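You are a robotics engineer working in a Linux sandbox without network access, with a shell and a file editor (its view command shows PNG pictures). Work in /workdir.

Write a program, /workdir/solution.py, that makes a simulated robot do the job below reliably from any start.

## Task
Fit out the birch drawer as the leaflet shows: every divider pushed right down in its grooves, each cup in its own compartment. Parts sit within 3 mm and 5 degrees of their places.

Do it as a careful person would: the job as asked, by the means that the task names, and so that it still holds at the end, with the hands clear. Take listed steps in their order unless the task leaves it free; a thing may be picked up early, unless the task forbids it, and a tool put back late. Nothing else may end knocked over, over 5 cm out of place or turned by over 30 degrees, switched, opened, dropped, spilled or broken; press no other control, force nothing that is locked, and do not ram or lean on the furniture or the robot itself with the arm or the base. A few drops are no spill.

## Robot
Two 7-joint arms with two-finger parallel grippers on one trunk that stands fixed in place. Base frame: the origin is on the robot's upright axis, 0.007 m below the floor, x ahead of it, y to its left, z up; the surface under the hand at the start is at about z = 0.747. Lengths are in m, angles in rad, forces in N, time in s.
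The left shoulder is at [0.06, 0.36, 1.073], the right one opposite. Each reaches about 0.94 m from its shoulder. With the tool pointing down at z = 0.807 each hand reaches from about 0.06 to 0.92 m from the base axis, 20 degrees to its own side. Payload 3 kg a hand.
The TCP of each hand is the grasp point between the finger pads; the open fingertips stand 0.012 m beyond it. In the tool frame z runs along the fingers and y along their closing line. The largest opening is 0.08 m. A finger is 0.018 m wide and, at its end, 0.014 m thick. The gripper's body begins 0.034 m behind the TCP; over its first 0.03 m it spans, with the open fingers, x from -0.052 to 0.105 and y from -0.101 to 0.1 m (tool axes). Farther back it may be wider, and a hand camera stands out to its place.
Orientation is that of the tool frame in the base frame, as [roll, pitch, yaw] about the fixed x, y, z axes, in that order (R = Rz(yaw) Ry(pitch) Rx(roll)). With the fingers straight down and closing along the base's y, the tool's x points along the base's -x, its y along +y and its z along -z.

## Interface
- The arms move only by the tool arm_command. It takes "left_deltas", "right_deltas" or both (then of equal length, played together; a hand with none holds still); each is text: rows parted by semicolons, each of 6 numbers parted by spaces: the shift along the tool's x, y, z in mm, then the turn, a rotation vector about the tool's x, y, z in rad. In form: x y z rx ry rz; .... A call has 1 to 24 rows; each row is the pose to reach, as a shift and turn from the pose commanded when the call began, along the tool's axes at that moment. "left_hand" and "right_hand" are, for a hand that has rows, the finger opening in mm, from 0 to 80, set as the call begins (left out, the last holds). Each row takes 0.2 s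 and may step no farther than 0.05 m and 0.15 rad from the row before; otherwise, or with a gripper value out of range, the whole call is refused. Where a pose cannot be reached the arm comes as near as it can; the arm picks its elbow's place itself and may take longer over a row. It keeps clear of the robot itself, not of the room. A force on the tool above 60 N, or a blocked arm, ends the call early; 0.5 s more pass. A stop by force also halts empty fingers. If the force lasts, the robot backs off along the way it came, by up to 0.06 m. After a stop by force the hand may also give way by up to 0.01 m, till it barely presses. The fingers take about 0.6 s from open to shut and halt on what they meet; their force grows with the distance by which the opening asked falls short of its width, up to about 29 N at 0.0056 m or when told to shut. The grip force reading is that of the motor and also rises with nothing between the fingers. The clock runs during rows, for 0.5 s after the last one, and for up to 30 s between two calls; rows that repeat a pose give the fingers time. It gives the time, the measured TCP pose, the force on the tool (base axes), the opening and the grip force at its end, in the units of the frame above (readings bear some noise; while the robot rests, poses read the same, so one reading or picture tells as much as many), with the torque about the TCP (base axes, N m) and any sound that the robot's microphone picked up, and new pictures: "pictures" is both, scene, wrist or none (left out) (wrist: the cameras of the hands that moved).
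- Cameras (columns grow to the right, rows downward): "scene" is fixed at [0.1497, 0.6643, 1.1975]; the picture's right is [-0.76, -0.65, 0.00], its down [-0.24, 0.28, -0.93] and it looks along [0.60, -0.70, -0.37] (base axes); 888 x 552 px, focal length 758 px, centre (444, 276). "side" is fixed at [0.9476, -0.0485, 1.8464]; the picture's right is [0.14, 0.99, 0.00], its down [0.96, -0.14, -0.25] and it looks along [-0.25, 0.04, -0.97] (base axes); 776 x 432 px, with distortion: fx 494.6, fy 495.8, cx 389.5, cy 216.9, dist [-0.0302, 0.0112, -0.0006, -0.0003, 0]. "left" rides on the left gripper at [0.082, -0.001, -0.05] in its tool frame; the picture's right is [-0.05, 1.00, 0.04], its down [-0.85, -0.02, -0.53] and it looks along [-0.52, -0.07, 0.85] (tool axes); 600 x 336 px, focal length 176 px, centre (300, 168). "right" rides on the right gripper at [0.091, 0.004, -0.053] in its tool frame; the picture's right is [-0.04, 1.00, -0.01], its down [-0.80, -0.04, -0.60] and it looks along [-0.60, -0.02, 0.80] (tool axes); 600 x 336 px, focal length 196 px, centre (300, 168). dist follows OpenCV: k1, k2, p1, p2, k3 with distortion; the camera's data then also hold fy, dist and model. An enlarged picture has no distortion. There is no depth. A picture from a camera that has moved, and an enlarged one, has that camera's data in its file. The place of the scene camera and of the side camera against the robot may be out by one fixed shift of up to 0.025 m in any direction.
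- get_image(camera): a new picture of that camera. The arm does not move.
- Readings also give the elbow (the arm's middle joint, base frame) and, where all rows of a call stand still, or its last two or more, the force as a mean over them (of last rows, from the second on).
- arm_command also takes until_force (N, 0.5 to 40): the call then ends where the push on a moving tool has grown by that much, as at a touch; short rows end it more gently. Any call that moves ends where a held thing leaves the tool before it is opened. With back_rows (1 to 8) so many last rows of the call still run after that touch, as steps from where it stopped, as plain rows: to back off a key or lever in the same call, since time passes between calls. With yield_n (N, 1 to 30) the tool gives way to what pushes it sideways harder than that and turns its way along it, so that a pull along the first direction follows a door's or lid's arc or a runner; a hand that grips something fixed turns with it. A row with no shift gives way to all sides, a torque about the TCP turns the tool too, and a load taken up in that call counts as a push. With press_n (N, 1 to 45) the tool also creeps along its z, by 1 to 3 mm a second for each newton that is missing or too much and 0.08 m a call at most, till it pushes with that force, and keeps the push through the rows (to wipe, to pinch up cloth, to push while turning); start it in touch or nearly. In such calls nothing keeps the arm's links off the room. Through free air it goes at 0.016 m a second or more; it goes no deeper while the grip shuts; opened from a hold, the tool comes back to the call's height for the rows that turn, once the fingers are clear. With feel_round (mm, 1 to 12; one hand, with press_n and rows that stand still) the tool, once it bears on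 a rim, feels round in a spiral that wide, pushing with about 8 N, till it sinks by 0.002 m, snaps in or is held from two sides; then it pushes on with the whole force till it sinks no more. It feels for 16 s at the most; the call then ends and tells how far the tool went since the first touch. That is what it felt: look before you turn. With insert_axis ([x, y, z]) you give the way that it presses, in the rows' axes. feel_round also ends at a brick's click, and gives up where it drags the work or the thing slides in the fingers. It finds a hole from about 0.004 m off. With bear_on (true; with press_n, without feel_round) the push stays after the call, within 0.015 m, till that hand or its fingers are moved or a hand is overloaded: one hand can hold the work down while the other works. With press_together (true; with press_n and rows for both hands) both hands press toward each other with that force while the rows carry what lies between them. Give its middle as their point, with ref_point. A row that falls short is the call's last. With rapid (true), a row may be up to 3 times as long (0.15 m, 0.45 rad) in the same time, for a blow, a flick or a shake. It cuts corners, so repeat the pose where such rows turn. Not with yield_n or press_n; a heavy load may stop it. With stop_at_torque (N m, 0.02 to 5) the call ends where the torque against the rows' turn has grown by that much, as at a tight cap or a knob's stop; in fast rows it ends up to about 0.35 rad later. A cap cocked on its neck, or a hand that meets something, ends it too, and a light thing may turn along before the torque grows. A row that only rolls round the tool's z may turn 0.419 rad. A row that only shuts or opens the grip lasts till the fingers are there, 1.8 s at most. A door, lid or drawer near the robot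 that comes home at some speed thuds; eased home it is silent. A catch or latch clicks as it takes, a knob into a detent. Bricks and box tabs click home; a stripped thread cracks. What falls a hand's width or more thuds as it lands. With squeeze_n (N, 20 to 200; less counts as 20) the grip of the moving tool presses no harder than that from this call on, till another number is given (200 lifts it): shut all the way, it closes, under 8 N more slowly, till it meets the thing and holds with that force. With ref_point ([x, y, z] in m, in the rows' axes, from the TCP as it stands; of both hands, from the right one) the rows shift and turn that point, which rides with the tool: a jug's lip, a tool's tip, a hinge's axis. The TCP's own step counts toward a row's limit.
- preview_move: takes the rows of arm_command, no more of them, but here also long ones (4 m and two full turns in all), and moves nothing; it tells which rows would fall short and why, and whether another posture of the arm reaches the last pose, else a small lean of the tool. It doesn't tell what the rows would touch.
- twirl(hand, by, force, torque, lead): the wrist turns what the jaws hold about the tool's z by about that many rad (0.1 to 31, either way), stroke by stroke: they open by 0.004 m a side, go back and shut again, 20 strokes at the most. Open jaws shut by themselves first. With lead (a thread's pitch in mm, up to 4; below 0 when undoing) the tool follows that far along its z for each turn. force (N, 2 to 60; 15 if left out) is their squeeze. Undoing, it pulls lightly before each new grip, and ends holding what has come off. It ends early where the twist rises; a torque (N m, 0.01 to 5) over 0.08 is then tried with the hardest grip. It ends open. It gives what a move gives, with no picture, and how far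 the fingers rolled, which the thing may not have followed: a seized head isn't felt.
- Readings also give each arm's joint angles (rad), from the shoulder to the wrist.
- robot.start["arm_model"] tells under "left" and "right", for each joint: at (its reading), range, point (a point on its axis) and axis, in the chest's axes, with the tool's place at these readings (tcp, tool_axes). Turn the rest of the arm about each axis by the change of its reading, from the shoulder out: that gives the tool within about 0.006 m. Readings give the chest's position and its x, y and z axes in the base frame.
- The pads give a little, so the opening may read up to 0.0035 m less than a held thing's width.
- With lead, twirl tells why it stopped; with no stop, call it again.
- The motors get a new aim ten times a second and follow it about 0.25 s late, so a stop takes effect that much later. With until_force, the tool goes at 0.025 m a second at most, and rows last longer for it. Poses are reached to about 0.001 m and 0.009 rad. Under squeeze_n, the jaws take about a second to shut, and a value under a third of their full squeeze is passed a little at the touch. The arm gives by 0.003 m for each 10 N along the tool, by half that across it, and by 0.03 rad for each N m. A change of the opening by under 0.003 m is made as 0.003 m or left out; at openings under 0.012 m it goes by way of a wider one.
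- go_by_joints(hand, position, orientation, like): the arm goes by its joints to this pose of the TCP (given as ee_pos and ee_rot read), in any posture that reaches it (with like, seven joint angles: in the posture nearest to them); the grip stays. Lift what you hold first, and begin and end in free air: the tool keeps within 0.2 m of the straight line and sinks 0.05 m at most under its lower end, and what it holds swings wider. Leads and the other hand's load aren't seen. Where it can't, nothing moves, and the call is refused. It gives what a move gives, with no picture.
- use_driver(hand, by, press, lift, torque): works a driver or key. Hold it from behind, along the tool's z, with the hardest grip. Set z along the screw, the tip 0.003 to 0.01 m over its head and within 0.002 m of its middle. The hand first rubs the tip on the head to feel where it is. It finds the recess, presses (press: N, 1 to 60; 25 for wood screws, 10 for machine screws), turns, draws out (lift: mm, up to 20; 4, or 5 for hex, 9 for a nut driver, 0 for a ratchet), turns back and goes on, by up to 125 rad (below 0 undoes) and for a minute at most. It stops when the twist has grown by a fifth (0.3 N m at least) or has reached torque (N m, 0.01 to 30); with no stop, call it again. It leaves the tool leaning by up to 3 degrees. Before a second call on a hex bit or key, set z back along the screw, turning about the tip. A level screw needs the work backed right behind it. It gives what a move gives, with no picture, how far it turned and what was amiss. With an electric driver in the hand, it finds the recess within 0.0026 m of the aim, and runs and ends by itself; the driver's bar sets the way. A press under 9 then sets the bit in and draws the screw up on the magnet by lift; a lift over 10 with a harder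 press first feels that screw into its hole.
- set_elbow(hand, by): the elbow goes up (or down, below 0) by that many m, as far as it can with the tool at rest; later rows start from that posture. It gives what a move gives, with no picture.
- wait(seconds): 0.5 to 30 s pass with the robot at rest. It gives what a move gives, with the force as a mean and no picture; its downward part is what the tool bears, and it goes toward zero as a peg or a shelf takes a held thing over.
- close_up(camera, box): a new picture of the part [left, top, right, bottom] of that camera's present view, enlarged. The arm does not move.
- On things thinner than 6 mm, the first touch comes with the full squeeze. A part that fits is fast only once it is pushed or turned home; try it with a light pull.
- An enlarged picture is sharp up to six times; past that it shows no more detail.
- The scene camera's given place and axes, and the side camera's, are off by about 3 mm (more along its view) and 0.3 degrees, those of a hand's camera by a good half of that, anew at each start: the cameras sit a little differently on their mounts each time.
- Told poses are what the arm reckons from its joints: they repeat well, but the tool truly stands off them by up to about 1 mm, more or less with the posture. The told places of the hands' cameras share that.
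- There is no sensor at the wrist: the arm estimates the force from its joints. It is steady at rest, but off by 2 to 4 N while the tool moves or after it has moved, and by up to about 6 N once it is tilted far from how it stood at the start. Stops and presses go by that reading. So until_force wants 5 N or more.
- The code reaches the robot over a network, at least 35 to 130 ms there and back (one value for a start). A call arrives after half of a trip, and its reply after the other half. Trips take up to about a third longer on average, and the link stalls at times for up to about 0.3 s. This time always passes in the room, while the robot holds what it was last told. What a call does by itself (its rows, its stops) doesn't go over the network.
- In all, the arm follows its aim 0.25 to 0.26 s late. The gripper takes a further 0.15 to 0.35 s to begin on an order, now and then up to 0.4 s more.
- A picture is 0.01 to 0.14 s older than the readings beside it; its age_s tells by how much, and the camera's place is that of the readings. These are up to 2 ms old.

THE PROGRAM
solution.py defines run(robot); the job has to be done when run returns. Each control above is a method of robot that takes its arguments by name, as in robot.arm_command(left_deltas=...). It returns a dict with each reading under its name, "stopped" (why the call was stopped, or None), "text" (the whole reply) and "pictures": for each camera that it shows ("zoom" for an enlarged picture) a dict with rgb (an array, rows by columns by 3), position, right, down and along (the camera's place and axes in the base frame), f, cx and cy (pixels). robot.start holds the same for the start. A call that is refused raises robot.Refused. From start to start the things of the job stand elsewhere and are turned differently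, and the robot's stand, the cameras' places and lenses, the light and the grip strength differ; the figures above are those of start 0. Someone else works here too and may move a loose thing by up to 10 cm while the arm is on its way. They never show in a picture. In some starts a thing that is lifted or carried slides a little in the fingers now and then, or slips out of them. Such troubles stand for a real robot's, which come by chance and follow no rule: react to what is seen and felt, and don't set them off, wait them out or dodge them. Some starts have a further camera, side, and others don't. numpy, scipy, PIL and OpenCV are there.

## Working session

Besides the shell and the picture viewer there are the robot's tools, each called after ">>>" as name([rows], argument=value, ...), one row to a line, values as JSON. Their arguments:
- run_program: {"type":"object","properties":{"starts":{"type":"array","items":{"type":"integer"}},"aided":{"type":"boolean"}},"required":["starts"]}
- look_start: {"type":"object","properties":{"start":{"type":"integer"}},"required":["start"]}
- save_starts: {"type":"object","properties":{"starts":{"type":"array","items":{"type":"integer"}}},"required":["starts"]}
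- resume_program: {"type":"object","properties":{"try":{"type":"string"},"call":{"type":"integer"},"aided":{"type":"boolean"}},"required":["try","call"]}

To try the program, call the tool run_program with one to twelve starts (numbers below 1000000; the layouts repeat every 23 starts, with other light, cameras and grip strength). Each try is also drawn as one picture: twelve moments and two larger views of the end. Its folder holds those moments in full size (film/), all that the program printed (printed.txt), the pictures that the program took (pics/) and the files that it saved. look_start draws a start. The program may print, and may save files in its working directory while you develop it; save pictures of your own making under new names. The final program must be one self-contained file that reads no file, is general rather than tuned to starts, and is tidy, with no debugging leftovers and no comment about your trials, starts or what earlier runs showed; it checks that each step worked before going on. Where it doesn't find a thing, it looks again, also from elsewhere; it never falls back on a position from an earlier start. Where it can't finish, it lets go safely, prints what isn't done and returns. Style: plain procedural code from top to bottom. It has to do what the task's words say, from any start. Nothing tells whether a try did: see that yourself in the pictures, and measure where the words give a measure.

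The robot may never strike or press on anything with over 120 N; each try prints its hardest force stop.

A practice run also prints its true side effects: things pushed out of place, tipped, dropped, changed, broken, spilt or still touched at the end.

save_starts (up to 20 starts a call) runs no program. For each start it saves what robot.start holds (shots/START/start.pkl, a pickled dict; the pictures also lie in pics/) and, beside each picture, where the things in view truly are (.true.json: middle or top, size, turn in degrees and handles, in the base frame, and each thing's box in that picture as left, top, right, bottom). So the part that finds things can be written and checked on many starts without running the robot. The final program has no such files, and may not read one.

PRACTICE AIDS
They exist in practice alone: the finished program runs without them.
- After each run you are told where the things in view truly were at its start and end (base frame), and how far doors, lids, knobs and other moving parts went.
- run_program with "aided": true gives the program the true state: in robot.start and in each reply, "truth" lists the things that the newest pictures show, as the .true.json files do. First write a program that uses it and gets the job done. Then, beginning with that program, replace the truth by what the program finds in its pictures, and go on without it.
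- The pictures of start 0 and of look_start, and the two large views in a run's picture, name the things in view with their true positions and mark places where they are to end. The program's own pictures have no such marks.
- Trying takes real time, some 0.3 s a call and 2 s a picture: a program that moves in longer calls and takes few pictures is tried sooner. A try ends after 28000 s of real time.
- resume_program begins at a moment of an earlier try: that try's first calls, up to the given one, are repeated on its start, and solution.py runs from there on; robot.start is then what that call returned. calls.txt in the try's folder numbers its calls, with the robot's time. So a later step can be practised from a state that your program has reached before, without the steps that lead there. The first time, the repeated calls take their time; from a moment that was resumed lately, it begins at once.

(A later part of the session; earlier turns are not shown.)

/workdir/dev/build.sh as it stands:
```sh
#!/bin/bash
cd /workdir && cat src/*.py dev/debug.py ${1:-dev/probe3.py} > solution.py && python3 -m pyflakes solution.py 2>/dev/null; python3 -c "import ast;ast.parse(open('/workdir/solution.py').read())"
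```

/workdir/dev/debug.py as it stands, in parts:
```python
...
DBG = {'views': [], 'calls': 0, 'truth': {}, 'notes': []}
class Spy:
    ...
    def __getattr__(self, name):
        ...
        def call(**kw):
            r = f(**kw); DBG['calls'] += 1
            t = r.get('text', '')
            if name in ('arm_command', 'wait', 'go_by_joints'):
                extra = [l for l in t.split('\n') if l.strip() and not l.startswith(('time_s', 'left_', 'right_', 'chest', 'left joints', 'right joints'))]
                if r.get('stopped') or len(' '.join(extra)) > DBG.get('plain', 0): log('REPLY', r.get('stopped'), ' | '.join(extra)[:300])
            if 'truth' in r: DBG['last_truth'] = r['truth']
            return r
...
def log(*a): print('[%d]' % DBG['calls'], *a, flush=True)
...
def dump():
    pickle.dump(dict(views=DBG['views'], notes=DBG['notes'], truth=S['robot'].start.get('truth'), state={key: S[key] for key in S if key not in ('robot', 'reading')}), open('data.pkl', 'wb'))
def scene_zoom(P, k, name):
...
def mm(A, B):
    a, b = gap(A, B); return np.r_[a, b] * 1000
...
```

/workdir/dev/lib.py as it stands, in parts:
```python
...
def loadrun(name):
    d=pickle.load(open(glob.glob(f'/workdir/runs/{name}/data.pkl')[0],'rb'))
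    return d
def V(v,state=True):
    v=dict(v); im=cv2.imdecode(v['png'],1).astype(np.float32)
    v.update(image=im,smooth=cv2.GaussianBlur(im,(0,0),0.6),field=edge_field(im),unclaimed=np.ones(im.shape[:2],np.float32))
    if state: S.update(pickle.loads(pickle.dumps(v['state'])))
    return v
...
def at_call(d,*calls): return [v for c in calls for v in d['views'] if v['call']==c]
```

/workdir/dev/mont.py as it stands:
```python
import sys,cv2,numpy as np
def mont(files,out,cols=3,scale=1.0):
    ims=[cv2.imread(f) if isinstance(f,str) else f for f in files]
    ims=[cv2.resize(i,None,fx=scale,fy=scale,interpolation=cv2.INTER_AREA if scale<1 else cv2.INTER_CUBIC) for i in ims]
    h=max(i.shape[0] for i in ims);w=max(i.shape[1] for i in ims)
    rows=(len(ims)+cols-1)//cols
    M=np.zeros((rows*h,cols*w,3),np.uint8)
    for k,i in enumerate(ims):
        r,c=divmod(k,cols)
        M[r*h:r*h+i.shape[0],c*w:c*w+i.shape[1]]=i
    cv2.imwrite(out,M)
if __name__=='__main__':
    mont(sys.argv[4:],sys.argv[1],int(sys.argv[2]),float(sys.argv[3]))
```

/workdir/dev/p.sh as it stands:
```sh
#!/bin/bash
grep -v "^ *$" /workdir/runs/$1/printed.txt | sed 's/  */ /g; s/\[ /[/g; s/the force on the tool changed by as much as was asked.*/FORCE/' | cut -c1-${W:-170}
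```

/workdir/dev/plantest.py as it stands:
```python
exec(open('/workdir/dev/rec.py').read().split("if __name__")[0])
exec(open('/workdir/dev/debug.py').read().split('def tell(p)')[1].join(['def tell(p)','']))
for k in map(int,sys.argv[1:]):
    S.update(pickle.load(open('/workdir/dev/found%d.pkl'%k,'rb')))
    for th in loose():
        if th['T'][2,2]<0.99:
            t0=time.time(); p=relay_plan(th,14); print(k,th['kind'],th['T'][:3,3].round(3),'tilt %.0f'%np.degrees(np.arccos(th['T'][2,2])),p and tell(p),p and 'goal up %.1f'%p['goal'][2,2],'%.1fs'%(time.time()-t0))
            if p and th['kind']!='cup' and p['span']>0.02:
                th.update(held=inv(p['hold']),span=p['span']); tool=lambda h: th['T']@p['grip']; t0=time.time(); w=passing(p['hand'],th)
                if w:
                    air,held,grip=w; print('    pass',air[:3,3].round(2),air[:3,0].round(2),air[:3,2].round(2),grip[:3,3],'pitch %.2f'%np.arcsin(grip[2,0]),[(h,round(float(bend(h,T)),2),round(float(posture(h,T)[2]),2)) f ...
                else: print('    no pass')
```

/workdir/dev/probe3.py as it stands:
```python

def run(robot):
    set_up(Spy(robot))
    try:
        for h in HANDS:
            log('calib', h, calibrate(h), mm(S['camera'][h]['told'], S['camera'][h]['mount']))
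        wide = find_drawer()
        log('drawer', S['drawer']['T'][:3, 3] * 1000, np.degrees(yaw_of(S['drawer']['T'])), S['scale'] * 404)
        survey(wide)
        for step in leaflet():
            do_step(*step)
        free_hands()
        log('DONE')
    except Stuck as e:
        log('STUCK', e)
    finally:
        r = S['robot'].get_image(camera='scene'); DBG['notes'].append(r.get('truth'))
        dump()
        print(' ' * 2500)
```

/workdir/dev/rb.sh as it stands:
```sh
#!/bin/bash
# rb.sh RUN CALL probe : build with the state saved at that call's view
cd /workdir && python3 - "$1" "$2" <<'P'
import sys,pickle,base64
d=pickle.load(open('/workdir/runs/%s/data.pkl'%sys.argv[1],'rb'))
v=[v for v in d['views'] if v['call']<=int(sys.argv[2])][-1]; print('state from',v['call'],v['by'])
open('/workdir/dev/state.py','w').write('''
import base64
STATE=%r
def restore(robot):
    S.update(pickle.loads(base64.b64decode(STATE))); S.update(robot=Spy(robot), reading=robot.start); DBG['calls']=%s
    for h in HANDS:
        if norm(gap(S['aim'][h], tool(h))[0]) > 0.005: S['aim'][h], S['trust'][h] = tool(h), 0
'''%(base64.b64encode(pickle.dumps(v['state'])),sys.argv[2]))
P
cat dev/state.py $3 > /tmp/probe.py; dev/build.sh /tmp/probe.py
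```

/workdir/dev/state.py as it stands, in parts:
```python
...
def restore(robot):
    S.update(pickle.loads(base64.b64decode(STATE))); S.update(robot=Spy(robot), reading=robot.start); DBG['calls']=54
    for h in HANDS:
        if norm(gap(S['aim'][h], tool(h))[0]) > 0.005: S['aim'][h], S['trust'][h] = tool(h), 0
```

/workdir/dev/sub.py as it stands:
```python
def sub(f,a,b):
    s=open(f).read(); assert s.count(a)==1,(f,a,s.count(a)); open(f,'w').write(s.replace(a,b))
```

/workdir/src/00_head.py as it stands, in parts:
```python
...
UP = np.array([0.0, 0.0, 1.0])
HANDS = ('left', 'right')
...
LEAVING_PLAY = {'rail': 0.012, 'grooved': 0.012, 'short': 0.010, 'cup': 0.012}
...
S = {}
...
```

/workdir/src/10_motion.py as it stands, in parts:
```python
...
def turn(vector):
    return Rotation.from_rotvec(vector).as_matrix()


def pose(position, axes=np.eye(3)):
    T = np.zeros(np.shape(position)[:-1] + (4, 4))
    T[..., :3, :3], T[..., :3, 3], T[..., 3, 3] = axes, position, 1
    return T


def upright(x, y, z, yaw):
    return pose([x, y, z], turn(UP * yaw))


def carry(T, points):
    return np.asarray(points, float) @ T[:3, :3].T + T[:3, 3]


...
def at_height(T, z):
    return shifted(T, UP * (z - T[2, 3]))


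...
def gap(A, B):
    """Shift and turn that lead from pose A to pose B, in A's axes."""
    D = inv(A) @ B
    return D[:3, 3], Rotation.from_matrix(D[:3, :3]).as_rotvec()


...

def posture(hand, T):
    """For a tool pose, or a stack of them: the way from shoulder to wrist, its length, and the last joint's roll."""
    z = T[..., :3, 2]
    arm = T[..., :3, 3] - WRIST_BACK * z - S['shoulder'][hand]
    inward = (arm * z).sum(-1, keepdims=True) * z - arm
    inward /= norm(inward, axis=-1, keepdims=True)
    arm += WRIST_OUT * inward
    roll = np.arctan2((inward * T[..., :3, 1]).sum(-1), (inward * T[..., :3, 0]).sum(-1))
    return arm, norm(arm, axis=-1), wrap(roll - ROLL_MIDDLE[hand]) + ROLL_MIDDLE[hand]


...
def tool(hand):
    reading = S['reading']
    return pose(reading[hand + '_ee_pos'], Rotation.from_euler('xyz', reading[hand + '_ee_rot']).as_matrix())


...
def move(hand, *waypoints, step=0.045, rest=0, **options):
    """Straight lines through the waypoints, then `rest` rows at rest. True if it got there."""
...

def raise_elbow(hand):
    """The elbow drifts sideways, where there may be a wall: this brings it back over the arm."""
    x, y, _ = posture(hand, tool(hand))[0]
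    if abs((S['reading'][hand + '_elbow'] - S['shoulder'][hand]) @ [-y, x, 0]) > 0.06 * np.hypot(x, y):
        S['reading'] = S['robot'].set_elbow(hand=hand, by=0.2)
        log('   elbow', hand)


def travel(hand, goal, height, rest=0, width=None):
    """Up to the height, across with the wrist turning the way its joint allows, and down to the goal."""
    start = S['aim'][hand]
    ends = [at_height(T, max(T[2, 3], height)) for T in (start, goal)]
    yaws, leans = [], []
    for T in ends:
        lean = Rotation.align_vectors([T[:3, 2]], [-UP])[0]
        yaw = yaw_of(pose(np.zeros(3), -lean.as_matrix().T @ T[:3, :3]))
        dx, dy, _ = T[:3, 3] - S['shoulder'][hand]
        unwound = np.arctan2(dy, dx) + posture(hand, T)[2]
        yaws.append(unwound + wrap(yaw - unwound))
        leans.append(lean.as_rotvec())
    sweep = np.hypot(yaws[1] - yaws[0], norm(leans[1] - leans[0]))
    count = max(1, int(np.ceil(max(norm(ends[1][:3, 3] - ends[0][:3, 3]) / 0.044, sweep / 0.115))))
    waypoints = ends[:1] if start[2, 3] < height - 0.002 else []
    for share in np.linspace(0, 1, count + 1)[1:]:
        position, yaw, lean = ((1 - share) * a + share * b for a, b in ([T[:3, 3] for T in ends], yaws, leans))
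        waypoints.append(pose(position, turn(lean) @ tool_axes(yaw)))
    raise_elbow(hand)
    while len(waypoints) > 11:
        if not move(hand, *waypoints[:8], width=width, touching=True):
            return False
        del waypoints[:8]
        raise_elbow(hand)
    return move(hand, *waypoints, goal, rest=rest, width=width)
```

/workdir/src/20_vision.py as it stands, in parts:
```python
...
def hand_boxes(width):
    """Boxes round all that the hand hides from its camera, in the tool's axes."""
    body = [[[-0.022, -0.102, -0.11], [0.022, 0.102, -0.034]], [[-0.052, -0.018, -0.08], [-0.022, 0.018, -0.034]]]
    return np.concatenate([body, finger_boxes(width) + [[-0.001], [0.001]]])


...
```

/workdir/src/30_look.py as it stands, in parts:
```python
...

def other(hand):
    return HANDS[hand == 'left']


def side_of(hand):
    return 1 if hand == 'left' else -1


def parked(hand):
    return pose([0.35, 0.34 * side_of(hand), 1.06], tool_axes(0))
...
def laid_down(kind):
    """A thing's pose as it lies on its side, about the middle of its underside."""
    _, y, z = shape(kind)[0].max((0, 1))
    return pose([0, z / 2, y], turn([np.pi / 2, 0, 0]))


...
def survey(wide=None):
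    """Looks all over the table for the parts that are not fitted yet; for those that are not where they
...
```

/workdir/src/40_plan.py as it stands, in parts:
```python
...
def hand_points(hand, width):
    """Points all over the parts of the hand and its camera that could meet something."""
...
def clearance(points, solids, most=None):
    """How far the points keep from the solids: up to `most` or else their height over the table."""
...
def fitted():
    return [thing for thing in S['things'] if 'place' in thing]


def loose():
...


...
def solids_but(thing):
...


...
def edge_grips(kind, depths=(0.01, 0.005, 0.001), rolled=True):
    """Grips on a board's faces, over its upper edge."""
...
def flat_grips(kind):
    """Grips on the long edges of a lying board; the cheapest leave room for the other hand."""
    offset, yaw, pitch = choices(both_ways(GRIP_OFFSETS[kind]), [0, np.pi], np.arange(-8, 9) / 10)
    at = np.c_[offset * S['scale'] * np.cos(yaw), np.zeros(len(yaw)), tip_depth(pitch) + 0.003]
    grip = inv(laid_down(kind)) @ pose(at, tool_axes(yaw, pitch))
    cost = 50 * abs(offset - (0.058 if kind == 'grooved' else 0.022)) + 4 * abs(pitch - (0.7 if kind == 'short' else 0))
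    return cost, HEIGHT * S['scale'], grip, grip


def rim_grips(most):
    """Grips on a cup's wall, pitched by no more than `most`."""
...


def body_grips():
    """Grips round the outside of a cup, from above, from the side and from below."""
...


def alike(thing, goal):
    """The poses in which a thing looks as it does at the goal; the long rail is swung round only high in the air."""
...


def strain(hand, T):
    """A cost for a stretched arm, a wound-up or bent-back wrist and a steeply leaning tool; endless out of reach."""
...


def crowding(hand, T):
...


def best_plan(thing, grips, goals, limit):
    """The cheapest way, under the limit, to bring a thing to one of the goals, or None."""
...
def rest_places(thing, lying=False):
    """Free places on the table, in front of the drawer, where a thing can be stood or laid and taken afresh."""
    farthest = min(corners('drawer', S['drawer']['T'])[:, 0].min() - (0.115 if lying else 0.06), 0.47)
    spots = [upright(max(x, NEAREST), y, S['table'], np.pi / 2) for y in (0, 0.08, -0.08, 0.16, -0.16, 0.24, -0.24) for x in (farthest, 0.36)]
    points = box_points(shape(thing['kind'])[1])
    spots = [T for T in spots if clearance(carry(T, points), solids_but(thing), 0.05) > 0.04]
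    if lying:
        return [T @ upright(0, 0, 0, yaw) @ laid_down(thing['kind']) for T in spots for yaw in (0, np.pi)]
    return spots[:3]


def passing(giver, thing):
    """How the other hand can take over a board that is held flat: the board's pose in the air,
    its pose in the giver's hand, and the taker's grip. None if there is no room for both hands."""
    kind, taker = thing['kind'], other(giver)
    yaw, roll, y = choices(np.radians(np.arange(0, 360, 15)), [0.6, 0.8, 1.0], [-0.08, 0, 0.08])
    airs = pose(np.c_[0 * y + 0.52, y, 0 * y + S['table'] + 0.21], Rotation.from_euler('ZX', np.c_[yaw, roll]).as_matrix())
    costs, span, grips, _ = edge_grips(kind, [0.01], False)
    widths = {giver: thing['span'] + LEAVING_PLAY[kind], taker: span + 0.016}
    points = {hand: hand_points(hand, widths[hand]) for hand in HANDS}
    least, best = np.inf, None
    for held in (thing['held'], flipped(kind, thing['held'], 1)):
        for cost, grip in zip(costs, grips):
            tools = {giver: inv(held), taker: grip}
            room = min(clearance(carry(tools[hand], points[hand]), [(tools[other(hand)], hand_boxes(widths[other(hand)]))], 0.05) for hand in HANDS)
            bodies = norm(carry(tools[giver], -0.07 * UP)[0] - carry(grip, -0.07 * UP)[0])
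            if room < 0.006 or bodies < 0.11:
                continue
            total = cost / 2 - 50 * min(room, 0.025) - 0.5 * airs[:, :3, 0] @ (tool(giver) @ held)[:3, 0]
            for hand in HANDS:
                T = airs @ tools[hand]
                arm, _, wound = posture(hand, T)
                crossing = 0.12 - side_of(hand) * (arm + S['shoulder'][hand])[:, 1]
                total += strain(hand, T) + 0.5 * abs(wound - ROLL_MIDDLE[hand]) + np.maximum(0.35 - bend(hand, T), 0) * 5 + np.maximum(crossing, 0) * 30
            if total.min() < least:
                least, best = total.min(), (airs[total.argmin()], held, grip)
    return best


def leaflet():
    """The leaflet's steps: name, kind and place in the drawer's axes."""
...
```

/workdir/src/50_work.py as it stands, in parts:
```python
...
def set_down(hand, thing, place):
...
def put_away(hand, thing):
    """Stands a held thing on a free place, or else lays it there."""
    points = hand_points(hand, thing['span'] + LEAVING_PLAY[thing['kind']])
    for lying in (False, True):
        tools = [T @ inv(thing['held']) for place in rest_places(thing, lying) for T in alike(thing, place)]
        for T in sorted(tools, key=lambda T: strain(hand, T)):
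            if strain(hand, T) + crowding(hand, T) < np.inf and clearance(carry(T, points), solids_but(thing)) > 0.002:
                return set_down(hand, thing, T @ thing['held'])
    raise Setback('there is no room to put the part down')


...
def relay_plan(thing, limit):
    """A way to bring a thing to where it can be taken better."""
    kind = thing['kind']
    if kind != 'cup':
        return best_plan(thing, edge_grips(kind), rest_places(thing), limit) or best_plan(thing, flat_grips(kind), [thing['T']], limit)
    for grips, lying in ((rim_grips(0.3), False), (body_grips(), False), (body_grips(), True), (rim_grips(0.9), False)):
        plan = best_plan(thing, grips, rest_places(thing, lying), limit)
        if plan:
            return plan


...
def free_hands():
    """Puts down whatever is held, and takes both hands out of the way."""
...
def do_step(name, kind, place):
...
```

```bash
cd /workdir && python3 - <<'E'
exec(open('dev/sub.py').read())
sub('dev/debug.py',"            if 'truth' in r:","""            if 'left_elbow' in r: DBG.setdefault('trace', []).append((DBG['calls'], name, kw, {k: v for k, v in r.items() if k not in ('pictures', 'truth')}, [f.name for f in traceback.extract_stack()[5:-1]]))
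            if 'truth' in r:""")
sub('dev/debug.py',"notes=DBG['notes'],","notes=DBG['notes'], trace=DBG.get('trace'), model=S['robot'].start.get('arm_model'),")
sub('dev/debug.py',"'left joints', 'right joints'))]","'left joints', 'right joints', 'hardest', 'stops so far'))]")
E
cat > dev/jt.py <<'E'
exec(open('/workdir/dev/lib.py').read())
d=loadrun(sys.argv[1]); h=sys.argv[2]; np.set_printoptions(precision=2)
for c,name,kw,r,st in d['trace']:
    if int(sys.argv[3])<=c<=int(sys.argv[4]) and (h+'_deltas' in kw or kw.get('hand')==h):
        print(c,name[:5],[s for s in st if s not in('send','move','travel','raise_elbow')][-1][:9],np.array(r[h+'_ee_pos']),np.array(r[h+'_joint angles']),np.array(r[h+'_elbow']),(r['stopped'] or '')[:30], r['text'].split('\n')[0][:80] if name=='set_elbow' else '')
E
sed 's/for step in leaflet():/for step in leaflet()[:1]:/' dev/probe3.py > dev/probe8.py; dev/build.sh dev/probe8.py
```

```text
(no output)
```

>>> run_program(starts=[126], aided=true)

```text
start 126: the program ran to its end; ended at 225 s after 111 calls; force stops 0; side effects: none; picture: runs/037_start126/film.png
truly, at the start (base frame, m): birch drawer middle [0.706, 0.026, 0.779], turned -96.0 degrees; long drawer rail middle [0.913, 0.08, 0.777], turned 77.0 degrees; grooved divider middle [0.693, 0.471, 0.777], turned 173.0 degrees; grooved divider middle [0.687, 0.424, 0.777], turned 173.0 degrees; grooved divider middle [0.681, 0.376, 0.777], turned 173.0 degrees; grooved divider middle [0.675, 0.329, 0.777], turned 173.0 degrees; short divider middle [0.579, -0.249, 0.777], turned -95.0 degrees; short divider middle [0.622, -0.256, 0.777], turned -94.0 degrees; short divider middle [0.668, -0.257, 0.777], turned -95.0 degrees; short divider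 middle [0.712, -0.261, 0.777], turned -95.0 degrees; short divider middle [0.757, -0.265, 0.777], turned -95.0 degrees; short divider middle [0.801, -0.28, 0.777], turned -96.0 degrees; short divider middle [0.846, -0.273, 0.777], turned -95.0 degrees; white organizer cup middle [0.868, -0.378, 0.78], turned -92.0 degrees; blue organizer cup middle [0.712, -0.382, 0.78], turned -167.0 degrees; red organizer cup middle [0.632, -0.348, 0.78], turned -102.0 degrees
truly, at the end (base frame, m): birch drawer middle [0.703, 0.027, 0.779], turned -97.0 degrees; long drawer rail middle [0.752, 0.021, 0.777], turned 83.0 degrees; grooved divider middle [0.693, 0.471, 0.777], turned 173.0 degrees; grooved divider middle [0.687, 0.424, 0.777], turned 173.0 degrees; grooved divider middle [0.681, 0.376, 0.777], turned 173.0 degrees; grooved divider middle [0.675, 0.329, 0.777], turned 173.0 degrees; short divider middle [0.579, -0.249, 0.777], turned -95.0 degrees; short divider middle [0.622, -0.256, 0.777], turned -94.0 degrees; short divider middle [0.668, -0.257, 0.777], turned -95.0 degrees; short divider middle [0.712, -0.261, 0.777], turned -95.0 degrees; short divider middle [0.757, -0.265, 0.777], turned -95.0 degrees; short divider middle [0.801, -0.28, 0.777], turned -96.0 degrees; short divider middle [0.846, -0.273, 0.777], turned -95.0 degrees; white organizer cup middle [0.868, -0.378, 0.78], turned -92.0 degrees; blue organizer cup middle [0.712, -0.382, 0.78], turned -167.0 degrees; red organizer cup middle [0.632, -0.348, 0.78], turned -102.0 degrees
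```

```bash
cd /workdir && python3 dev/jt.py 037_start126 right 30 115 | sed 's/  */ /g; s/\[ /[/g'
```

```text
31 arm_c look [0.75 -0.33 0.98] [-0.03 0.77 0.11 1.11 -0.06 1.55 0.07] [0.34 -0.36 1.24] 
33 arm_c look [0.59 -0.3 0.98] [-0.03 0.26 0.14 1.93 0. 1.28 0.11] [0.22 -0.35 1.36] 
35 arm_c park [0.35 -0.34 1.06] [-0.04 -0.85 0.1 2.83 0.09 1.16 -0.01] [-0.12 -0.34 1.34] 
50 arm_c look [0.67 -0.06 0.98] [0.19 0.72 0.33 1.24 -0.06 1.51 0.49] [0.32 -0.28 1.26] 
52 arm_c take [0.78 -0.1 0.93] [0.02 0.88 0.44 1.19 -0.15 1.08 -0.42] [0.35 -0.32 1.22] 
53 arm_c take [0.87 -0.12 0.87] [-0.05 1.18 0.55 0.96 -0.24 0.79 -1.13] [0.38 -0.33 1.13] 
55 arm_c take [0.87 -0.1 0.79] [0.05 1.4 0.52 0.72 -0.24 0.79 -1.16] [0.38 -0.3 1.06] 
56 arm_c set_finge [0.87 -0.1 0.79] [0.05 1.4 0.52 0.72 -0.24 0.79 -1.16] [0.38 -0.3 1.06] 
57 arm_c take [0.87 -0.11 0.81] [0.03 1.32 0.52 0.8 -0.24 0.79 -1.14] [0.38 -0.31 1.08] 
58 arm_c set_down [0.57 -0.16 0.89] [-0.72 0.44 1.01 2.36 -0.04 0.37 -1.25] [0.24 -0.42 1.34] 
59 set_e set_down [0.57 -0.16 0.9 ] [-0.45 0.32 0.77 2.35 0.33 0.39 -1.52] [0.22 -0.38 1.35] time_s: 129.6
60 arm_c set_down [0.4 -0.19 0.81] [-0.55 0.26 0.99 2.75 1.03 0.18 -2.18] [0.2 -0.37 1.37] 
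61 arm_c set_down [0.4 -0.19 0.79] [-0.52 0.41 0.94 2.72 1.02 0.05 -2.23] [0.24 -0.39 1.34] 
62 arm_c set_down [0.4 -0.19 0.78] [-0.52 0.43 0.94 2.72 1.02 0.04 -2.23] [0.24 -0.39 1.34] stopped in row 5 (right hand): 
63 arm_c set_finge [0.4 -0.19 0.78] [-0.52 0.43 0.94 2.71 1.02 0.04 -2.23] [0.25 -0.39 1.34] 
64 arm_c lift [0.4 -0.19 0.86] [-0.61 -0.08 1.06 2.77 1.12 0.48 -2.14] [0.11 -0.31 1.39] 
65 arm_c take [0.4 -0. 0.86] [-1.18 -0.51 2.05 2.36 0.75 0.68 -1.28] [0.06 -0.16 1.33] 
67 arm_c take [0.4 -0. 0.78] [-1.4 -0.67 2.31 2.3 0.99 0.58 -1.45] [0.08 -0.11 1.29] 
68 arm_c set_finge [0.4 -0. 0.78] [-1.4 -0.67 2.31 2.3 0.99 0.58 -1.45] [0.08 -0.11 1.29] 
69 arm_c take [0.4 -0. 0.81] [-1.33 -0.62 2.23 2.33 0.92 0.61 -1.4 ] [0.07 -0.13 1.3 ] 
70 set_e hover [0.4 -0. 0.81] [-1.95 -0.38 2.8 2.39 0.33 0.41 -1. ] [0.16 -0.19 1.34] time_s: 149.9
71 arm_c hover [0.68 0.04 0.87] [-2.09 -0.94 2.47 1.36 0.62 1.04 -1.19] [0.25 -0.13 1.21] 
76 arm_c enter_gro [0.68 0.04 0.85] [-2.1 -0.97 2.48 1.34 0.62 1.04 -1.19] [0.25 -0.13 1.2 ] 
77 arm_c enter_gro [0.68 0.04 0.85] [-2.1 -0.99 2.47 1.33 0.63 1.05 -1.18] [0.26 -0.13 1.19] 
78 arm_c enter_gro [0.68 0.04 0.84] [-2.1 -0.99 2.48 1.34 0.65 1.03 -1.2 ] [0.26 -0.13 1.19] 
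81 arm_c enter_gro [0.68 0.04 0.79] [-2.12 -1.09 2.5 1.31 0.7 0.97 -1.21] [0.26 -0.12 1.16] 
82 arm_c push_down [0.68 0.04 0.79] [-2.12 -1.09 2.5 1.31 0.7 0.97 -1.21] [0.26 -0.12 1.16] 
83 arm_c push_down [0.68 0.04 0.79] [-2.12 -1.09 2.5 1.31 0.7 0.97 -1.22] [0.26 -0.12 1.16] 
84 arm_c set_finge [0.68 0.04 0.79] [-2.12 -1.09 2.5 1.31 0.7 0.97 -1.22] [0.26 -0.12 1.16] 
85 arm_c lift [0.68 0.04 0.85] [-2.09 -1. 2.45 1.34 0.67 1.04 -1.21] [0.25 -0.13 1.19] 
89 set_e park [0.68 0.04 0.85] [-2.21 -0.93 2.65 1.35 0.48 0.98 -1.12] [0.27 -0.15 1.21] time_s: 179.2
90 arm_c park [0.5 -0.16 1. ] [-1.51 0.27 1.95 2.38 -0.32 0.88 -0.02] [0.14 -0.41 1.39] 
91 set_e park [0.5 -0.17 1. ] [-1.68 0.19 2.11 2.38 -0.21 0.87 -0.1 ] [0.13 -0.39 1.39] time_s: 182.8
92 arm_c park [0.46 -0.21 1.01] [-1.93 0.43 2.31 2.53 -0.39 0.95 0.17] [0.09 -0.46 1.38] stopped in row 4 (right hand): 
101 set_e park [0.46 -0.21 1.01] [-2.02 0.39 2.39 2.54 -0.34 0.93 0.13] [0.08 -0.44 1.39] time_s: 206.1
102 arm_c park [0.35 -0.34 1.06] [-2.34 1.05 2.5 2.79 -0.57 1.34 0.59] [-0.07 -0.57 1.29] 
107 set_e look [0.35 -0.34 1.06] [-2.74 0.89 2.83 2.82 -0.26 1.2 0.3 ] [-0.11 -0.46 1.33] time_s: 217.8
108 arm_c look [0.73 -0.08 0.98] [-2.41 -0.95 2.45 0.98 0.59 1.62 0.17] [0.31 -0.2 1.21] 
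110 arm_c park [0.48 -0.24 1.03] [-1.88 0.39 2.19 2.41 -0.34 1.08 0.53] [0.1 -0.45 1.38] stopped in row 9 (right hand): 
```

```bash
cd /workdir && cat > dev/fk.py <<'E'
exec(open('/workdir/dev/lib.py').read())
from scipy.optimize import least_squares
d=loadrun('037_start126'); np.set_printoptions(precision=2)
def fk(h,q):
    m=d['model'][h]; T=np.eye(4); pts=[]
    for a,p,ax,qq in zip(m['at'],m['point'],m['axis'],q):
        pts.append(carry(T,p)); T=T@pose(p)@pose(np.zeros(3),turn(np.array(ax)*(qq-a)))@pose(-np.array(p))
    return T@pose(m['tcp'],np.array(m['tool_axes']).T),np.array(pts)
if __name__=='__main__':
  print(d['model']['right']['range'])
  for c,name,kw,r,st in d['trace']:
    if c in (53,58,59,60,64,65,69,71,90,102):
        q=np.array(r['right_joint angles']); T,_=fk('right',q)
        def res(v): return np.r_[np.concatenate(gap(T,fk('right',v)[0])),v[2]]
        q2=least_squares(res,[0.5,q[1]*np.cos(q[2]),0,q[3],0,0.8,q[6]]).x
        P=np.array([fk('right',q+(q2-q)*s)[0][:3,3]-T[:3,3] for s in np.linspace(0,1,21)])
        print(c,q,q2,'dev %.3f sink %.3f'%(norm(P,axis=1).max(),P[:,2].min()))
E
python3 dev/fk.py
```

```text
[[-2.86234, 2.86234], [-1.72788, 1.72788], [-2.86234, 2.86234], [0.10472, 3.03687], [-2.86234, 2.86234], [-0.57596, 3.12414], [-3.64774, 2.07694]]
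53 [-0.05  1.18  0.55  0.96 -0.24  0.79 -1.13] [ 0.24  1.1  -0.    0.96  0.41  0.81 -1.38] dev 0.018 sink -0.017
58 [-0.72  0.44  1.01  2.36 -0.04  0.37 -1.25] [ 0.34  0.24 -0.    2.31  0.74  0.5  -1.8 ] dev 0.039 sink -0.036
59 [-0.45  0.32  0.77  2.35  0.33  0.39 -1.52] [ 0.34  0.24 -0.    2.31  0.74  0.5  -1.8 ] dev 0.016 sink -0.015
60 [-0.55  0.26  0.99  2.75  1.03  0.18 -2.18] [ 0.47  0.15 -0.    2.7   1.31  0.37 -2.35] dev 0.018 sink -0.014
64 [-0.61 -0.08  1.06  2.77  1.12  0.48 -2.14] [ 0.45 -0.04 -0.    2.78  1.04  0.42 -2.09] dev 0.005 sink 0.000
65 [-1.18 -0.51  2.05  2.36  0.75  0.68 -1.28] [ 0.81  0.22  0.    2.41 -0.01  0.52 -0.75] dev 0.161 sink -0.000
69 [-1.33 -0.62  2.23  2.33  0.92  0.61 -1.4 ] [ 0.81  0.36 -0.    2.4   0.01  0.39 -0.77] dev 0.235 sink -0.000
71 [-2.09 -0.94  2.47  1.36  0.62  1.04 -1.19] [ 0.57  0.81 -0.    1.39 -0.    0.94 -0.89] dev 0.614 sink -0.000
90 [-1.51  0.27  1.95  2.38 -0.32  0.88 -0.02] [ 0.42 -0.1   0.    2.39  0.    0.84 -0.26] dev 0.072 sink -0.070
102 [-2.34  1.05  2.5   2.79 -0.57  1.34  0.59] [ 0.07 -0.85 -0.    2.83 -0.    1.16  0.07] dev 0.242 sink -0.211
```

```bash
cd /workdir && python3 - <<'E'
exec(open('dev/sub.py').read())
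s=open('src/10_motion.py').read()
a=s.index('def raise_elbow'); b=s.index('def travel')
s=s[:a]+'''def twisted(hand):
    return abs(S['reading'][hand + '_joint angles'][2]) > 0.6


def straighten(hand, height):
    """Move by move the elbow drifts out, where there may be a wall, and the upper arm twists.
    This undoes both, the twist only in free air at that height. False if the arm was stopped."""
    x, y, _ = posture(hand, tool(hand))[0]
    if abs((S['reading'][hand + '_elbow'] - S['shoulder'][hand]) @ [-y, x, 0]) > 0.06 * np.hypot(x, y):
        S['reading'] = S['robot'].set_elbow(hand=hand, by=0.2)
    if not twisted(hand):
        return True
    if S['aim'][hand][2, 3] < height - 0.002 and not move(hand, at_height(S['aim'][hand], height)):
        return False
    reading = S['reading']
    joints = reading[hand + '_joint angles']
    like = [float(-side_of(hand) * np.arctan2(y, x)), float(joints[1] * np.cos(joints[2])), 0, *joints[3:]]
    try:
        S['reading'] = S['robot'].go_by_joints(hand=hand, position=reading[hand + '_ee_pos'], orientation=reading[hand + '_ee_rot'], like=like)
    except S['robot'].Refused:
        log('UNTWIST REFUSED', joints)
        return True
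    log('   untwist', hand, np.array(joints), np.array(S['reading'][hand + '_joint angles']), mm(S['aim'][hand], tool(hand)))
    S['aim'][hand], S['trust'][hand] = tool(hand), 0
    return S['reading']['stopped'] is None


'''+s[b:]
a=s.index('    raise_elbow(hand)\n    while')
s=s[:a]+'''    while straighten(hand, height):
        leg = 3 if twisted(hand) else 8
        if len(waypoints) < leg + 4:
            return move(hand, *waypoints, goal, rest=rest, width=width)
        if not move(hand, *waypoints[:leg], width=width, touching=True):
            break
        del waypoints[:leg]
    return False
'''
s=s.replace('''def posture(hand, T):''','''def other(hand):
    return HANDS[hand == 'left']


def side_of(hand):
    return 1 if hand == 'left' else -1


def posture(hand, T):''')
open('src/10_motion.py','w').write(s)
sub('src/30_look.py','''def other(hand):
    return HANDS[hand == 'left']


def side_of(hand):
    return 1 if hand == 'left' else -1


''','')
E
W=200 dev/p.sh 036_start123 | grep -v "  found" | sed -n '/rail direct/,/seat/p' | head -60; W=400 dev/p.sh 036_start123 | grep -B6 -A2 "red cup: the"; W=400 dev/p.sh 036_start120 | grep -B4 -A1 "cup: the"
```

```text
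[218] rail direct left cost 0.4 span 11 [0. 0. 37.98] pitch -0.00 roll 0.00
[220] relocate rail [0.97 -0.49 -0. -0. -0. -6.27] 0.98
[222] shut 0.0107 57.2
[225] elbow right
[227] drawer [0.78 1.52 0.14 0.95 2.45 -3.67] 0.98
[229] register [-0.04 -1.58 -2.05 2.8 -3.69 2.37] 0.81
[229] part [0.13 -0.1 1.58 -0.55 3.18 1.3 ] 0.63
[229] seat [0. -0. 0. -0. 0. -0.] span 0.0
[601] drawer [0.03 -0.33 -0.1 0.45 -0.52 0.35] 0.94
[601] relocate cup [-0.66 0.03 0. -0.01 -0. -0. ] 0.96
[601] cup off [-0.5 -0.07]
[603] red cup direct right cost 0.1 span 4 [0. 29.21 63.97] pitch -0.00 roll 0.00
[607] relocate cup [-0.09 -0.26 0. -0. -0. 0. ] 0.89
[609] shut 0.0 43.3
red cup: the fingers missed the part; looking again.
[611] SETBACK [('birch drawer', [0.666, -0.004, 0.774], -98.0, 0), ('red organizer cup', [0.63, -0.358, 0.774], 6.0, 0)]
[640] follow [-0.19 -0.65 -0.02 2.46 -1.79 4.57] 0.79
[388] cup off [0.94 -0.36]
[390] blue cup direct right cost 1.2 span 4 [0. 25.74 56.36] pitch -0.10 roll 0.00
[395] relocate cup [0.06 -0.28 0. -0. -0. 0. ] 0.90
[397] shut 0.0 37.6
blue cup: the fingers missed the part; looking again.
[399] SETBACK [('birch drawer', [0.701, -0.105, 0.773], -96.0, 0), ('blue organizer cup', [0.803, -0.603, 0.773], -154.0, 0)]
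```

```bash
cd /workdir && W=250 dev/p.sh 036_start123 | grep -v -E "  found (gr|sh|cup)| found (gr|sh|cup)" | sed -n '5,48p'
```

```text
[37] leaflet 0.93 [955.02 -68.31 745.12] -7.424259181984786
[37] found rail 0.43 [885.28 -6.91 747.51] 79 0 [1.72 0.91]
[37] colours [-0.31 0.24 -0.02] ('red cup', 'blue cup', 'white cup')
[37] rail relay right cost 10.1 span 11 [-145.01 0. 42.98] pitch -0.30 roll 0.05
[41] relocate rail [1.22 -1.22 -0. -0. -0. -0.01] 0.98
[43] shut 0.0102 56.9
[45] REPLY stopped in row 14 (right hand): the held thing left the tool; the commanded pose is now the measured one heard: thud | stopped in row 14 (right hand): the held thing left the tool; the commanded pose is now the measured one
rail: the arm could not go on; looking again.
[46] SETBACK [('long drawer rail', [0.395, 0.082, 0.747], 88.0, 90)]
[49] elbow right
[64] elbow right
[79] follow [0. -0.07 0. -0. -0. -0.22] 0.83
[98] elbow right
[117] follow [0.11 -0.04 -0. -0. 0. -0.21] 0.80
[117] found rail 0.57 [370.23 82.13 746.04] 88 90 [24.77 -0.13]
[117] colours [-0.3 0.23 -0.02] ('red cup', 'blue cup', 'white cup')
[117] rail relay left cost 0.3 span 48 [-23.46 8.17 23.99] pitch -0.00 roll 0.00
[120] relocate rail [0.81 -0.08 0.96 0.04 -2.05 0.22] 0.96
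[122] shut 0.0473 57.0
[123] pass [0.52 0. 0.95] [0.97 -0.26 0. ] [-0.19 -0.69 0.7 ] [0.15 0. 0.04] pitch 0.20
[126] elbow right
rail: there is no room to put the part down; looking again.
[133] SETBACK [('long drawer rail', [0.516, -0.016, 0.967], 165.0, 46)]
[134] REPLY stopped in row 4 (right hand): FORCE
[137] elbow left
[164] elbow left
[166] follow [-0.06 0.14 0. 0. -0. 0.3 ] 0.80
[185] elbow right
[203] elbow left
[205] follow [-0.06 -0.28 -0. -0. 0. -0.14] 0.77
[205] found rail 0.53 [497.38 -34. 806.25] 172 92 [4.62 24. ]
[205] colours [-0.32 0.23 -0.02] ('red cup', 'blue cup', 'white cup')
[205] rail relay left cost 13.2 span 11 [-104.49 0. 37.98] pitch 0.10 roll 0.40
[208] relocate rail [-0.23 -1.16 0.23 -16.64 -5.33 -1.3 ] 0.98
[210] shut 0.011 57.1
[212] elbow left
[216] down [0.04 0.63 -1.51 0.24 -16. 1.79]
[218] rail direct left cost 0.4 span 11 [0. 0. 37.98] pitch -0.00 roll 0.00
[220] relocate rail [0.97 -0.49 -0. -0. -0. -6.27] 0.98
[222] shut 0.0107 57.2
[225] elbow right
[227] drawer [0.78 1.52 0.14 0.95 2.45 -3.67] 0.98
[229] register [-0.04 -1.58 -2.05 2.8 -3.69 2.37] 0.81
[229] part [0.13 -0.1 1.58 -0.55 3.18 1.3 ] 0.63
```

View /workdir/runs/036_start123/film.png

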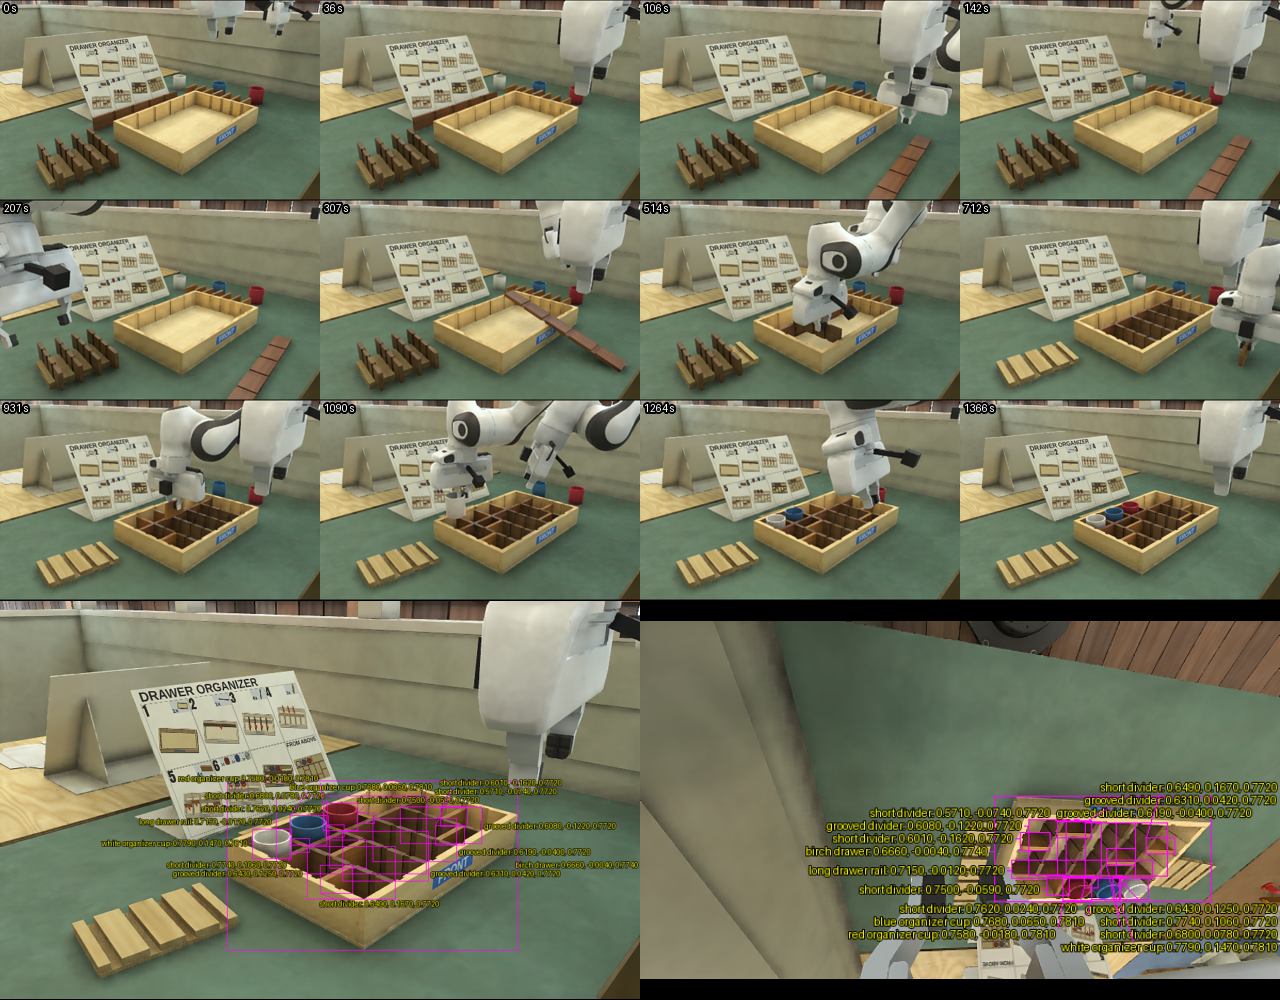

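```bash
cd /workdir && cat > dev/t30.py <<'E'
exec(open('/workdir/dev/lib.py').read())
d=loadrun('036_start123'); V(at_call(d,120)[0]); th=[t for t in loose() if t['kind']=='rail'][0]; S['failed']=[]
p=relay_plan(th,14); giver=p['hand']; taker=other(giver); kind='rail'
costs, span, grips, _ = edge_grips(kind, [0.01], False)
widths = {giver: p['span'] + LEAVING_PLAY[kind], taker: span + 0.016}
points = {hand: hand_points(hand, widths[hand]) for hand in HANDS}
print(p['grip'])
for cost,grip in zip(costs,grips):
    if abs(grip[2,0])<0.01:
        tools = {giver: p['grip'], taker: grip}
        room = [clearance(carry(tools[hand], points[hand]), [(tools[other(hand)], hand_boxes(widths[other(hand)]))], 0.05) for hand in HANDS]
        print(grip[:3,3],grip[0,0],cost,np.array(room),norm(carry(tools[giver], -0.07 * UP) - carry(grip, -0.07 * UP)),norm(carry(tools[giver], -0.07 * UP)[0] - carry(grip, -0.07 * UP)[0]))
E
python3 dev/t30.py | cut -c1-130 | sed -n '1,4p;17,28p'
```

```text
[[ 1.     -0.      0.     -0.0235]
 [-0.     -0.     -1.      0.0082]
 [ 0.      1.     -0.      0.024 ]
 [ 0.      0.      0.      1.    ]]
[-0.0235  0.      0.038 ] -1.0 0.9999999999999999 [-0.022 -0.022] 0.11473756877987273 0.0
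[0.0235 0.     0.038 ] 1.0 0.9999999999999999 [-0.0041 -0.0041] 0.12395818675911724 0.0469139891193678
[-0.     0.     0.038] -1.0 0.1 [-0.0185 -0.0179] 0.11711080344395673 0.0234569945596839
[0.    0.    0.038] 1.0 0.1 [-0.0185 -0.0179] 0.11711080344395673 0.0234569945596839
[0.0235 0.     0.038 ] -1.0 1.2 [-0.0041 -0.0041] 0.12395818675911724 0.0469139891193678
[-0.0235  0.      0.038 ] 1.0 1.2 [-0.022 -0.022] 0.11473756877987273 0.0
[0.0618 0.     0.038 ] -1.0 3.0000000000000004 [0.0141 0.0082] 0.14297022814593843 0.08529816203521419
[-0.0618  0.      0.038 ] 1.0 3.0000000000000004 [-0.0126 -0.0126] 0.12098782756934527 0.03838417291584639
[0.0832 0.     0.038 ] -1.0 4.0 [0.0141 0.0082] 0.15663048996701157 0.10662270254401773
[-0.0832  0.      0.038 ] 1.0 4.0 [0.0087 0.0078] 0.12934388330471216 0.05970871342464993
[0.1045 0.     0.038 ] -1.0 5.0 [0.016  0.0151] 0.17185810046178723 0.1279472430528213
[-0.1045  0.      0.038 ] 1.0 5.0 [0.0175 0.0047] 0.14046742658908357 0.08103325393345348
```

```bash
cd /workdir && python3 - <<'E'
exec(open('dev/sub.py').read())
f='src/40_plan.py'
sub(f,"(0.058 if kind == 'grooved' else 0.022)","(0.022 if kind == 'short' else 0.058)")
sub(f,"""    if lying:
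        return [T @ upright(0, 0, 0, yaw) @ laid_down(thing['kind']) for T in spots for yaw in (0, np.pi)]
    return spots[:3]
""","""    return [T @ upright(0, 0, 0, yaw) @ laid_down(thing['kind']) for T in spots for yaw in (0, np.pi)] if lying else spots


def resting_costs(hand, places, grip):
    places = np.reshape(places, (-1, 4, 4))
    return strain(hand, places @ grip) + crowding(hand, places @ grip) + 8 * abs(places[:, 1, 3])
""")
sub(f,"""    widths = {giver:""","""    places = [T @ upright(0, 0, 0, yaw) for T in rest_places(thing) for yaw in (0, np.pi)]
    costs += [resting_costs(taker, places, grip).min(initial=np.inf) for grip in grips]
    widths = {giver:""")
sub(f,"""            bodies = norm(carry(tools[giver], -0.07 * UP)[0] - carry(grip, -0.07 * UP)[0])
            if room < 0.006 or bodies < 0.11:
                continue
            total = cost / 2 - 50 * min(room, 0.025) - 0.5""","""            if room < 0.006:
                continue
            apart = abs(carry(tools[giver], -0.07 * UP)[0] - carry(grip, -0.07 * UP)[0])
            total = cost / 2 - 50 * min(room, 0.025) - 60 * min(apart, 0.11) - 0.5""")
f='src/50_work.py'
sub(f,"""        tools = [T @ inv(thing['held']) for place in rest_places(thing, lying) for T in alike(thing, place)]
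        for T in sorted(tools, key=lambda T: strain(hand, T)):
            if strain(hand, T) + crowding(hand, T) < np.inf and clearance(carry(T, points), solids_but(thing)) > 0.002:
                return set_down(hand, thing, T @ thing['held'])
""","""        places = [T for place in rest_places(thing, lying) for T in alike(thing, place)]
        costs = resting_costs(hand, places, grip)
        for i in np.argsort(costs):
            if costs[i] < np.inf and clearance(carry(places[i] @ grip, points), solids_but(thing)) > 0.002:
                return set_down(hand, thing, places[i])
""")
sub(f,"""    points = hand_points(hand, thing['span'] + LEAVING_PLAY[thing['kind']])
    for lying""","""    grip, points = inv(thing['held']), hand_points(hand, thing['span'] + LEAVING_PLAY[thing['kind']])
    for lying""")
sub(f,"edge_grips(kind), rest_places(thing), limit)","edge_grips(kind), rest_places(thing)[:3], limit)")
sub(f,"""    for grips, lying in ((rim_grips(0.3), False), (body_grips(), False), (body_grips(), True), (rim_grips(0.9), False)):
        plan = best_plan(thing, grips, rest_places(thing, lying), limit)""","""    standing, lying = rest_places(thing)[:3], rest_places(thing, True)
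    for grips, places in ((rim_grips(0.3), standing), (body_grips(), standing), (body_grips(), lying), (rim_grips(0.9), standing)):
        plan = best_plan(thing, grips, places, limit)""")
E
python3 dev/plantest.py 69 70 71 72 74 76 | grep -B1 pass; cat > dev/probe9.py <<'E'

def run(robot):
    restore(robot)
    S.setdefault('home', S['drawer']['T'][:3, 3]); S['failed'] = []
    for t in S['things']: t.pop('held', None)
    try:
        n = len(fitted())
        free_hands()
        survey()
        for step in leaflet()[n:n + NSTEPS]:
            do_step(*step)
        free_hands()
        log('DONE')
    except Stuck as e:
        log('STUCK', e)
    finally:
        dump()
        print(' ' * 2500)
NSTEPS = 1
E
dev/rb.sh 016_start49 53 dev/probe9.py
```

```text
69 short [ 0.555 -0.209  0.761] tilt 89 right cost 5.2 span 42 [11.0885 11.5557 20.7909] pitch -0.40 roll 0.00 goal up 0.0 0.8s
    no pass
--
70 short [ 0.605 -0.38   0.78 ] tilt 90 right cost 0.1 span 49 [-23.731   11.4354  24.2704] pitch 0.70 roll 0.00 goal up 0.0 2.4s
    pass [0.52 0.   0.95] [-0.87  0.5   0.  ] [0.36 0.62 0.7 ] [0.0237 0.     0.0385] pitch -0.20 [('right', 0.35, -0.6), ('left', 0.35, -0.06)] 0.3s
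70 short [ 0.523 -0.325  0.76 ] tilt 83 right cost 0.3 span 49 [23.731  11.4354 24.2704] pitch 0.70 roll 0.00 goal up 0.1 2.3s
    pass [0.52 0.   0.95] [-0.87  0.5   0.  ] [0.36 0.62 0.7 ] [0.0237 0.     0.0385] pitch -0.20 [('right', 0.35, -0.6), ('left', 0.35, -0.06)] 0.3s
--
71 rail [0.648 0.001 0.784] tilt 89 left cost 0.3 span 45 [-58.2078   8.4821  22.5806] pitch -0.00 roll 0.00 goal up 0.0 0.2s
    pass [0.52 0.   0.95] [1. 0. 0.] [ 0.   -0.72  0.7 ] [-0.0783  0.      0.0352] pitch 0.20 [('left', 0.22, 0.36), ('right', 0.28, -0.36)] 1.0s
--
72 rail [0.291 0.244 0.745] tilt 72 left cost 5.9 span 43 [-94.6965  11.9402  21.7416] pitch 0.80 roll 0.00 goal up 0.3 0.9s
    pass [0.52 0.   0.95] [0.87 0.5  0.  ] [ 0.36 -0.62  0.7 ] [-0.      0.      0.0335] pitch -0.00 [('left', 0.49, 0.53), ('right', 0.56, 0.06)] 0.9s
--
72 short [0.477 0.165 0.741] tilt 89 left cost 1.4 span 43 [21.2584 11.698  21.7416] pitch 0.50 roll 0.00 goal up 0.0 0.5s
    pass [0.52 0.08 0.95] [0.87 0.5  0.  ] [ 0.36 -0.62  0.7 ] [-0.0213  0.      0.0335] pitch -0.20 [('left', 0.3, 0.55), ('right', 0.27, -0.03)] 0.3s
74 rail [ 0.372 -0.002  0.748] tilt 90 right cost 7.7 span 42 [-148.0518   10.3935   21.0833] pitch 0.20 roll 0.00 goal up 0.0 2.2s
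    pass [0.52 0.   0.95] [-0.97  0.26  0.  ] [0.19 0.69 0.7 ] [0.     0.     0.0322] pitch -0.00 [('right', 0.36, -0.45), ('left', 0.37, 0.14)] 1.0s
76 grooved [0.683 0.134 0.789] tilt 87 left cost 0.5 span 43 [-55.7398   9.5409  21.6232] pitch -0.10 roll 0.00 goal up 0.0 0.6s
    pass [0.52 0.   0.96] [ 0.97  0.26 -0.  ] [ 0.19 -0.69  0.7 ] [-0.0557  0.      0.0332] pitch -0.00 [('left', -0.06, 0.65), ('right', 0.34, -0.16)] 0.2s
state from 49 take
```

>>> resume_program(try="016_start49", call=53, aided=true)

```text
start 49: the program ran to its end; ended at 582 s after 248 calls; force stops 0; side effects: none; picture: runs/038_start49/film.png
truly, at the start (base frame, m): birch drawer middle [0.667, -0.055, 0.765], turned 89.0 degrees; long drawer rail middle [0.86, 0.047, 0.763], turned 93.0 degrees; grooved divider middle [0.653, 0.315, 0.763], turned 178.0 degrees; grooved divider middle [0.652, 0.272, 0.763], turned 178.0 degrees; grooved divider middle [0.65, 0.228, 0.763], turned 178.0 degrees; grooved divider middle [0.649, 0.185, 0.763], turned 178.0 degrees; short divider middle [0.531, -0.316, 0.763], turned -92.0 degrees; short divider middle [0.573, -0.31, 0.763], turned -92.0 degrees; short divider middle [0.614, -0.303, 0.763], turned -92.0 degrees; short divider middle [0.654, -0.313, 0.763], turned -92.0 degrees; short divider middle [0.694, -0.315, 0.763], turned -92.0 degrees; short divider middle [0.735, -0.322, 0.763], turned -91.0 degrees; short divider middle [0.775, -0.318, 0.763], turned -92.0 degrees; white organizer cup middle [0.765, -0.447, 0.766], turned -123.0 degrees; blue organizer cup middle [0.891, -0.329, 0.766], turned 24.0 degrees; red organizer cup middle [0.604, -0.437, 0.766], turned -91.0 degrees
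truly, at the end (base frame, m):
```

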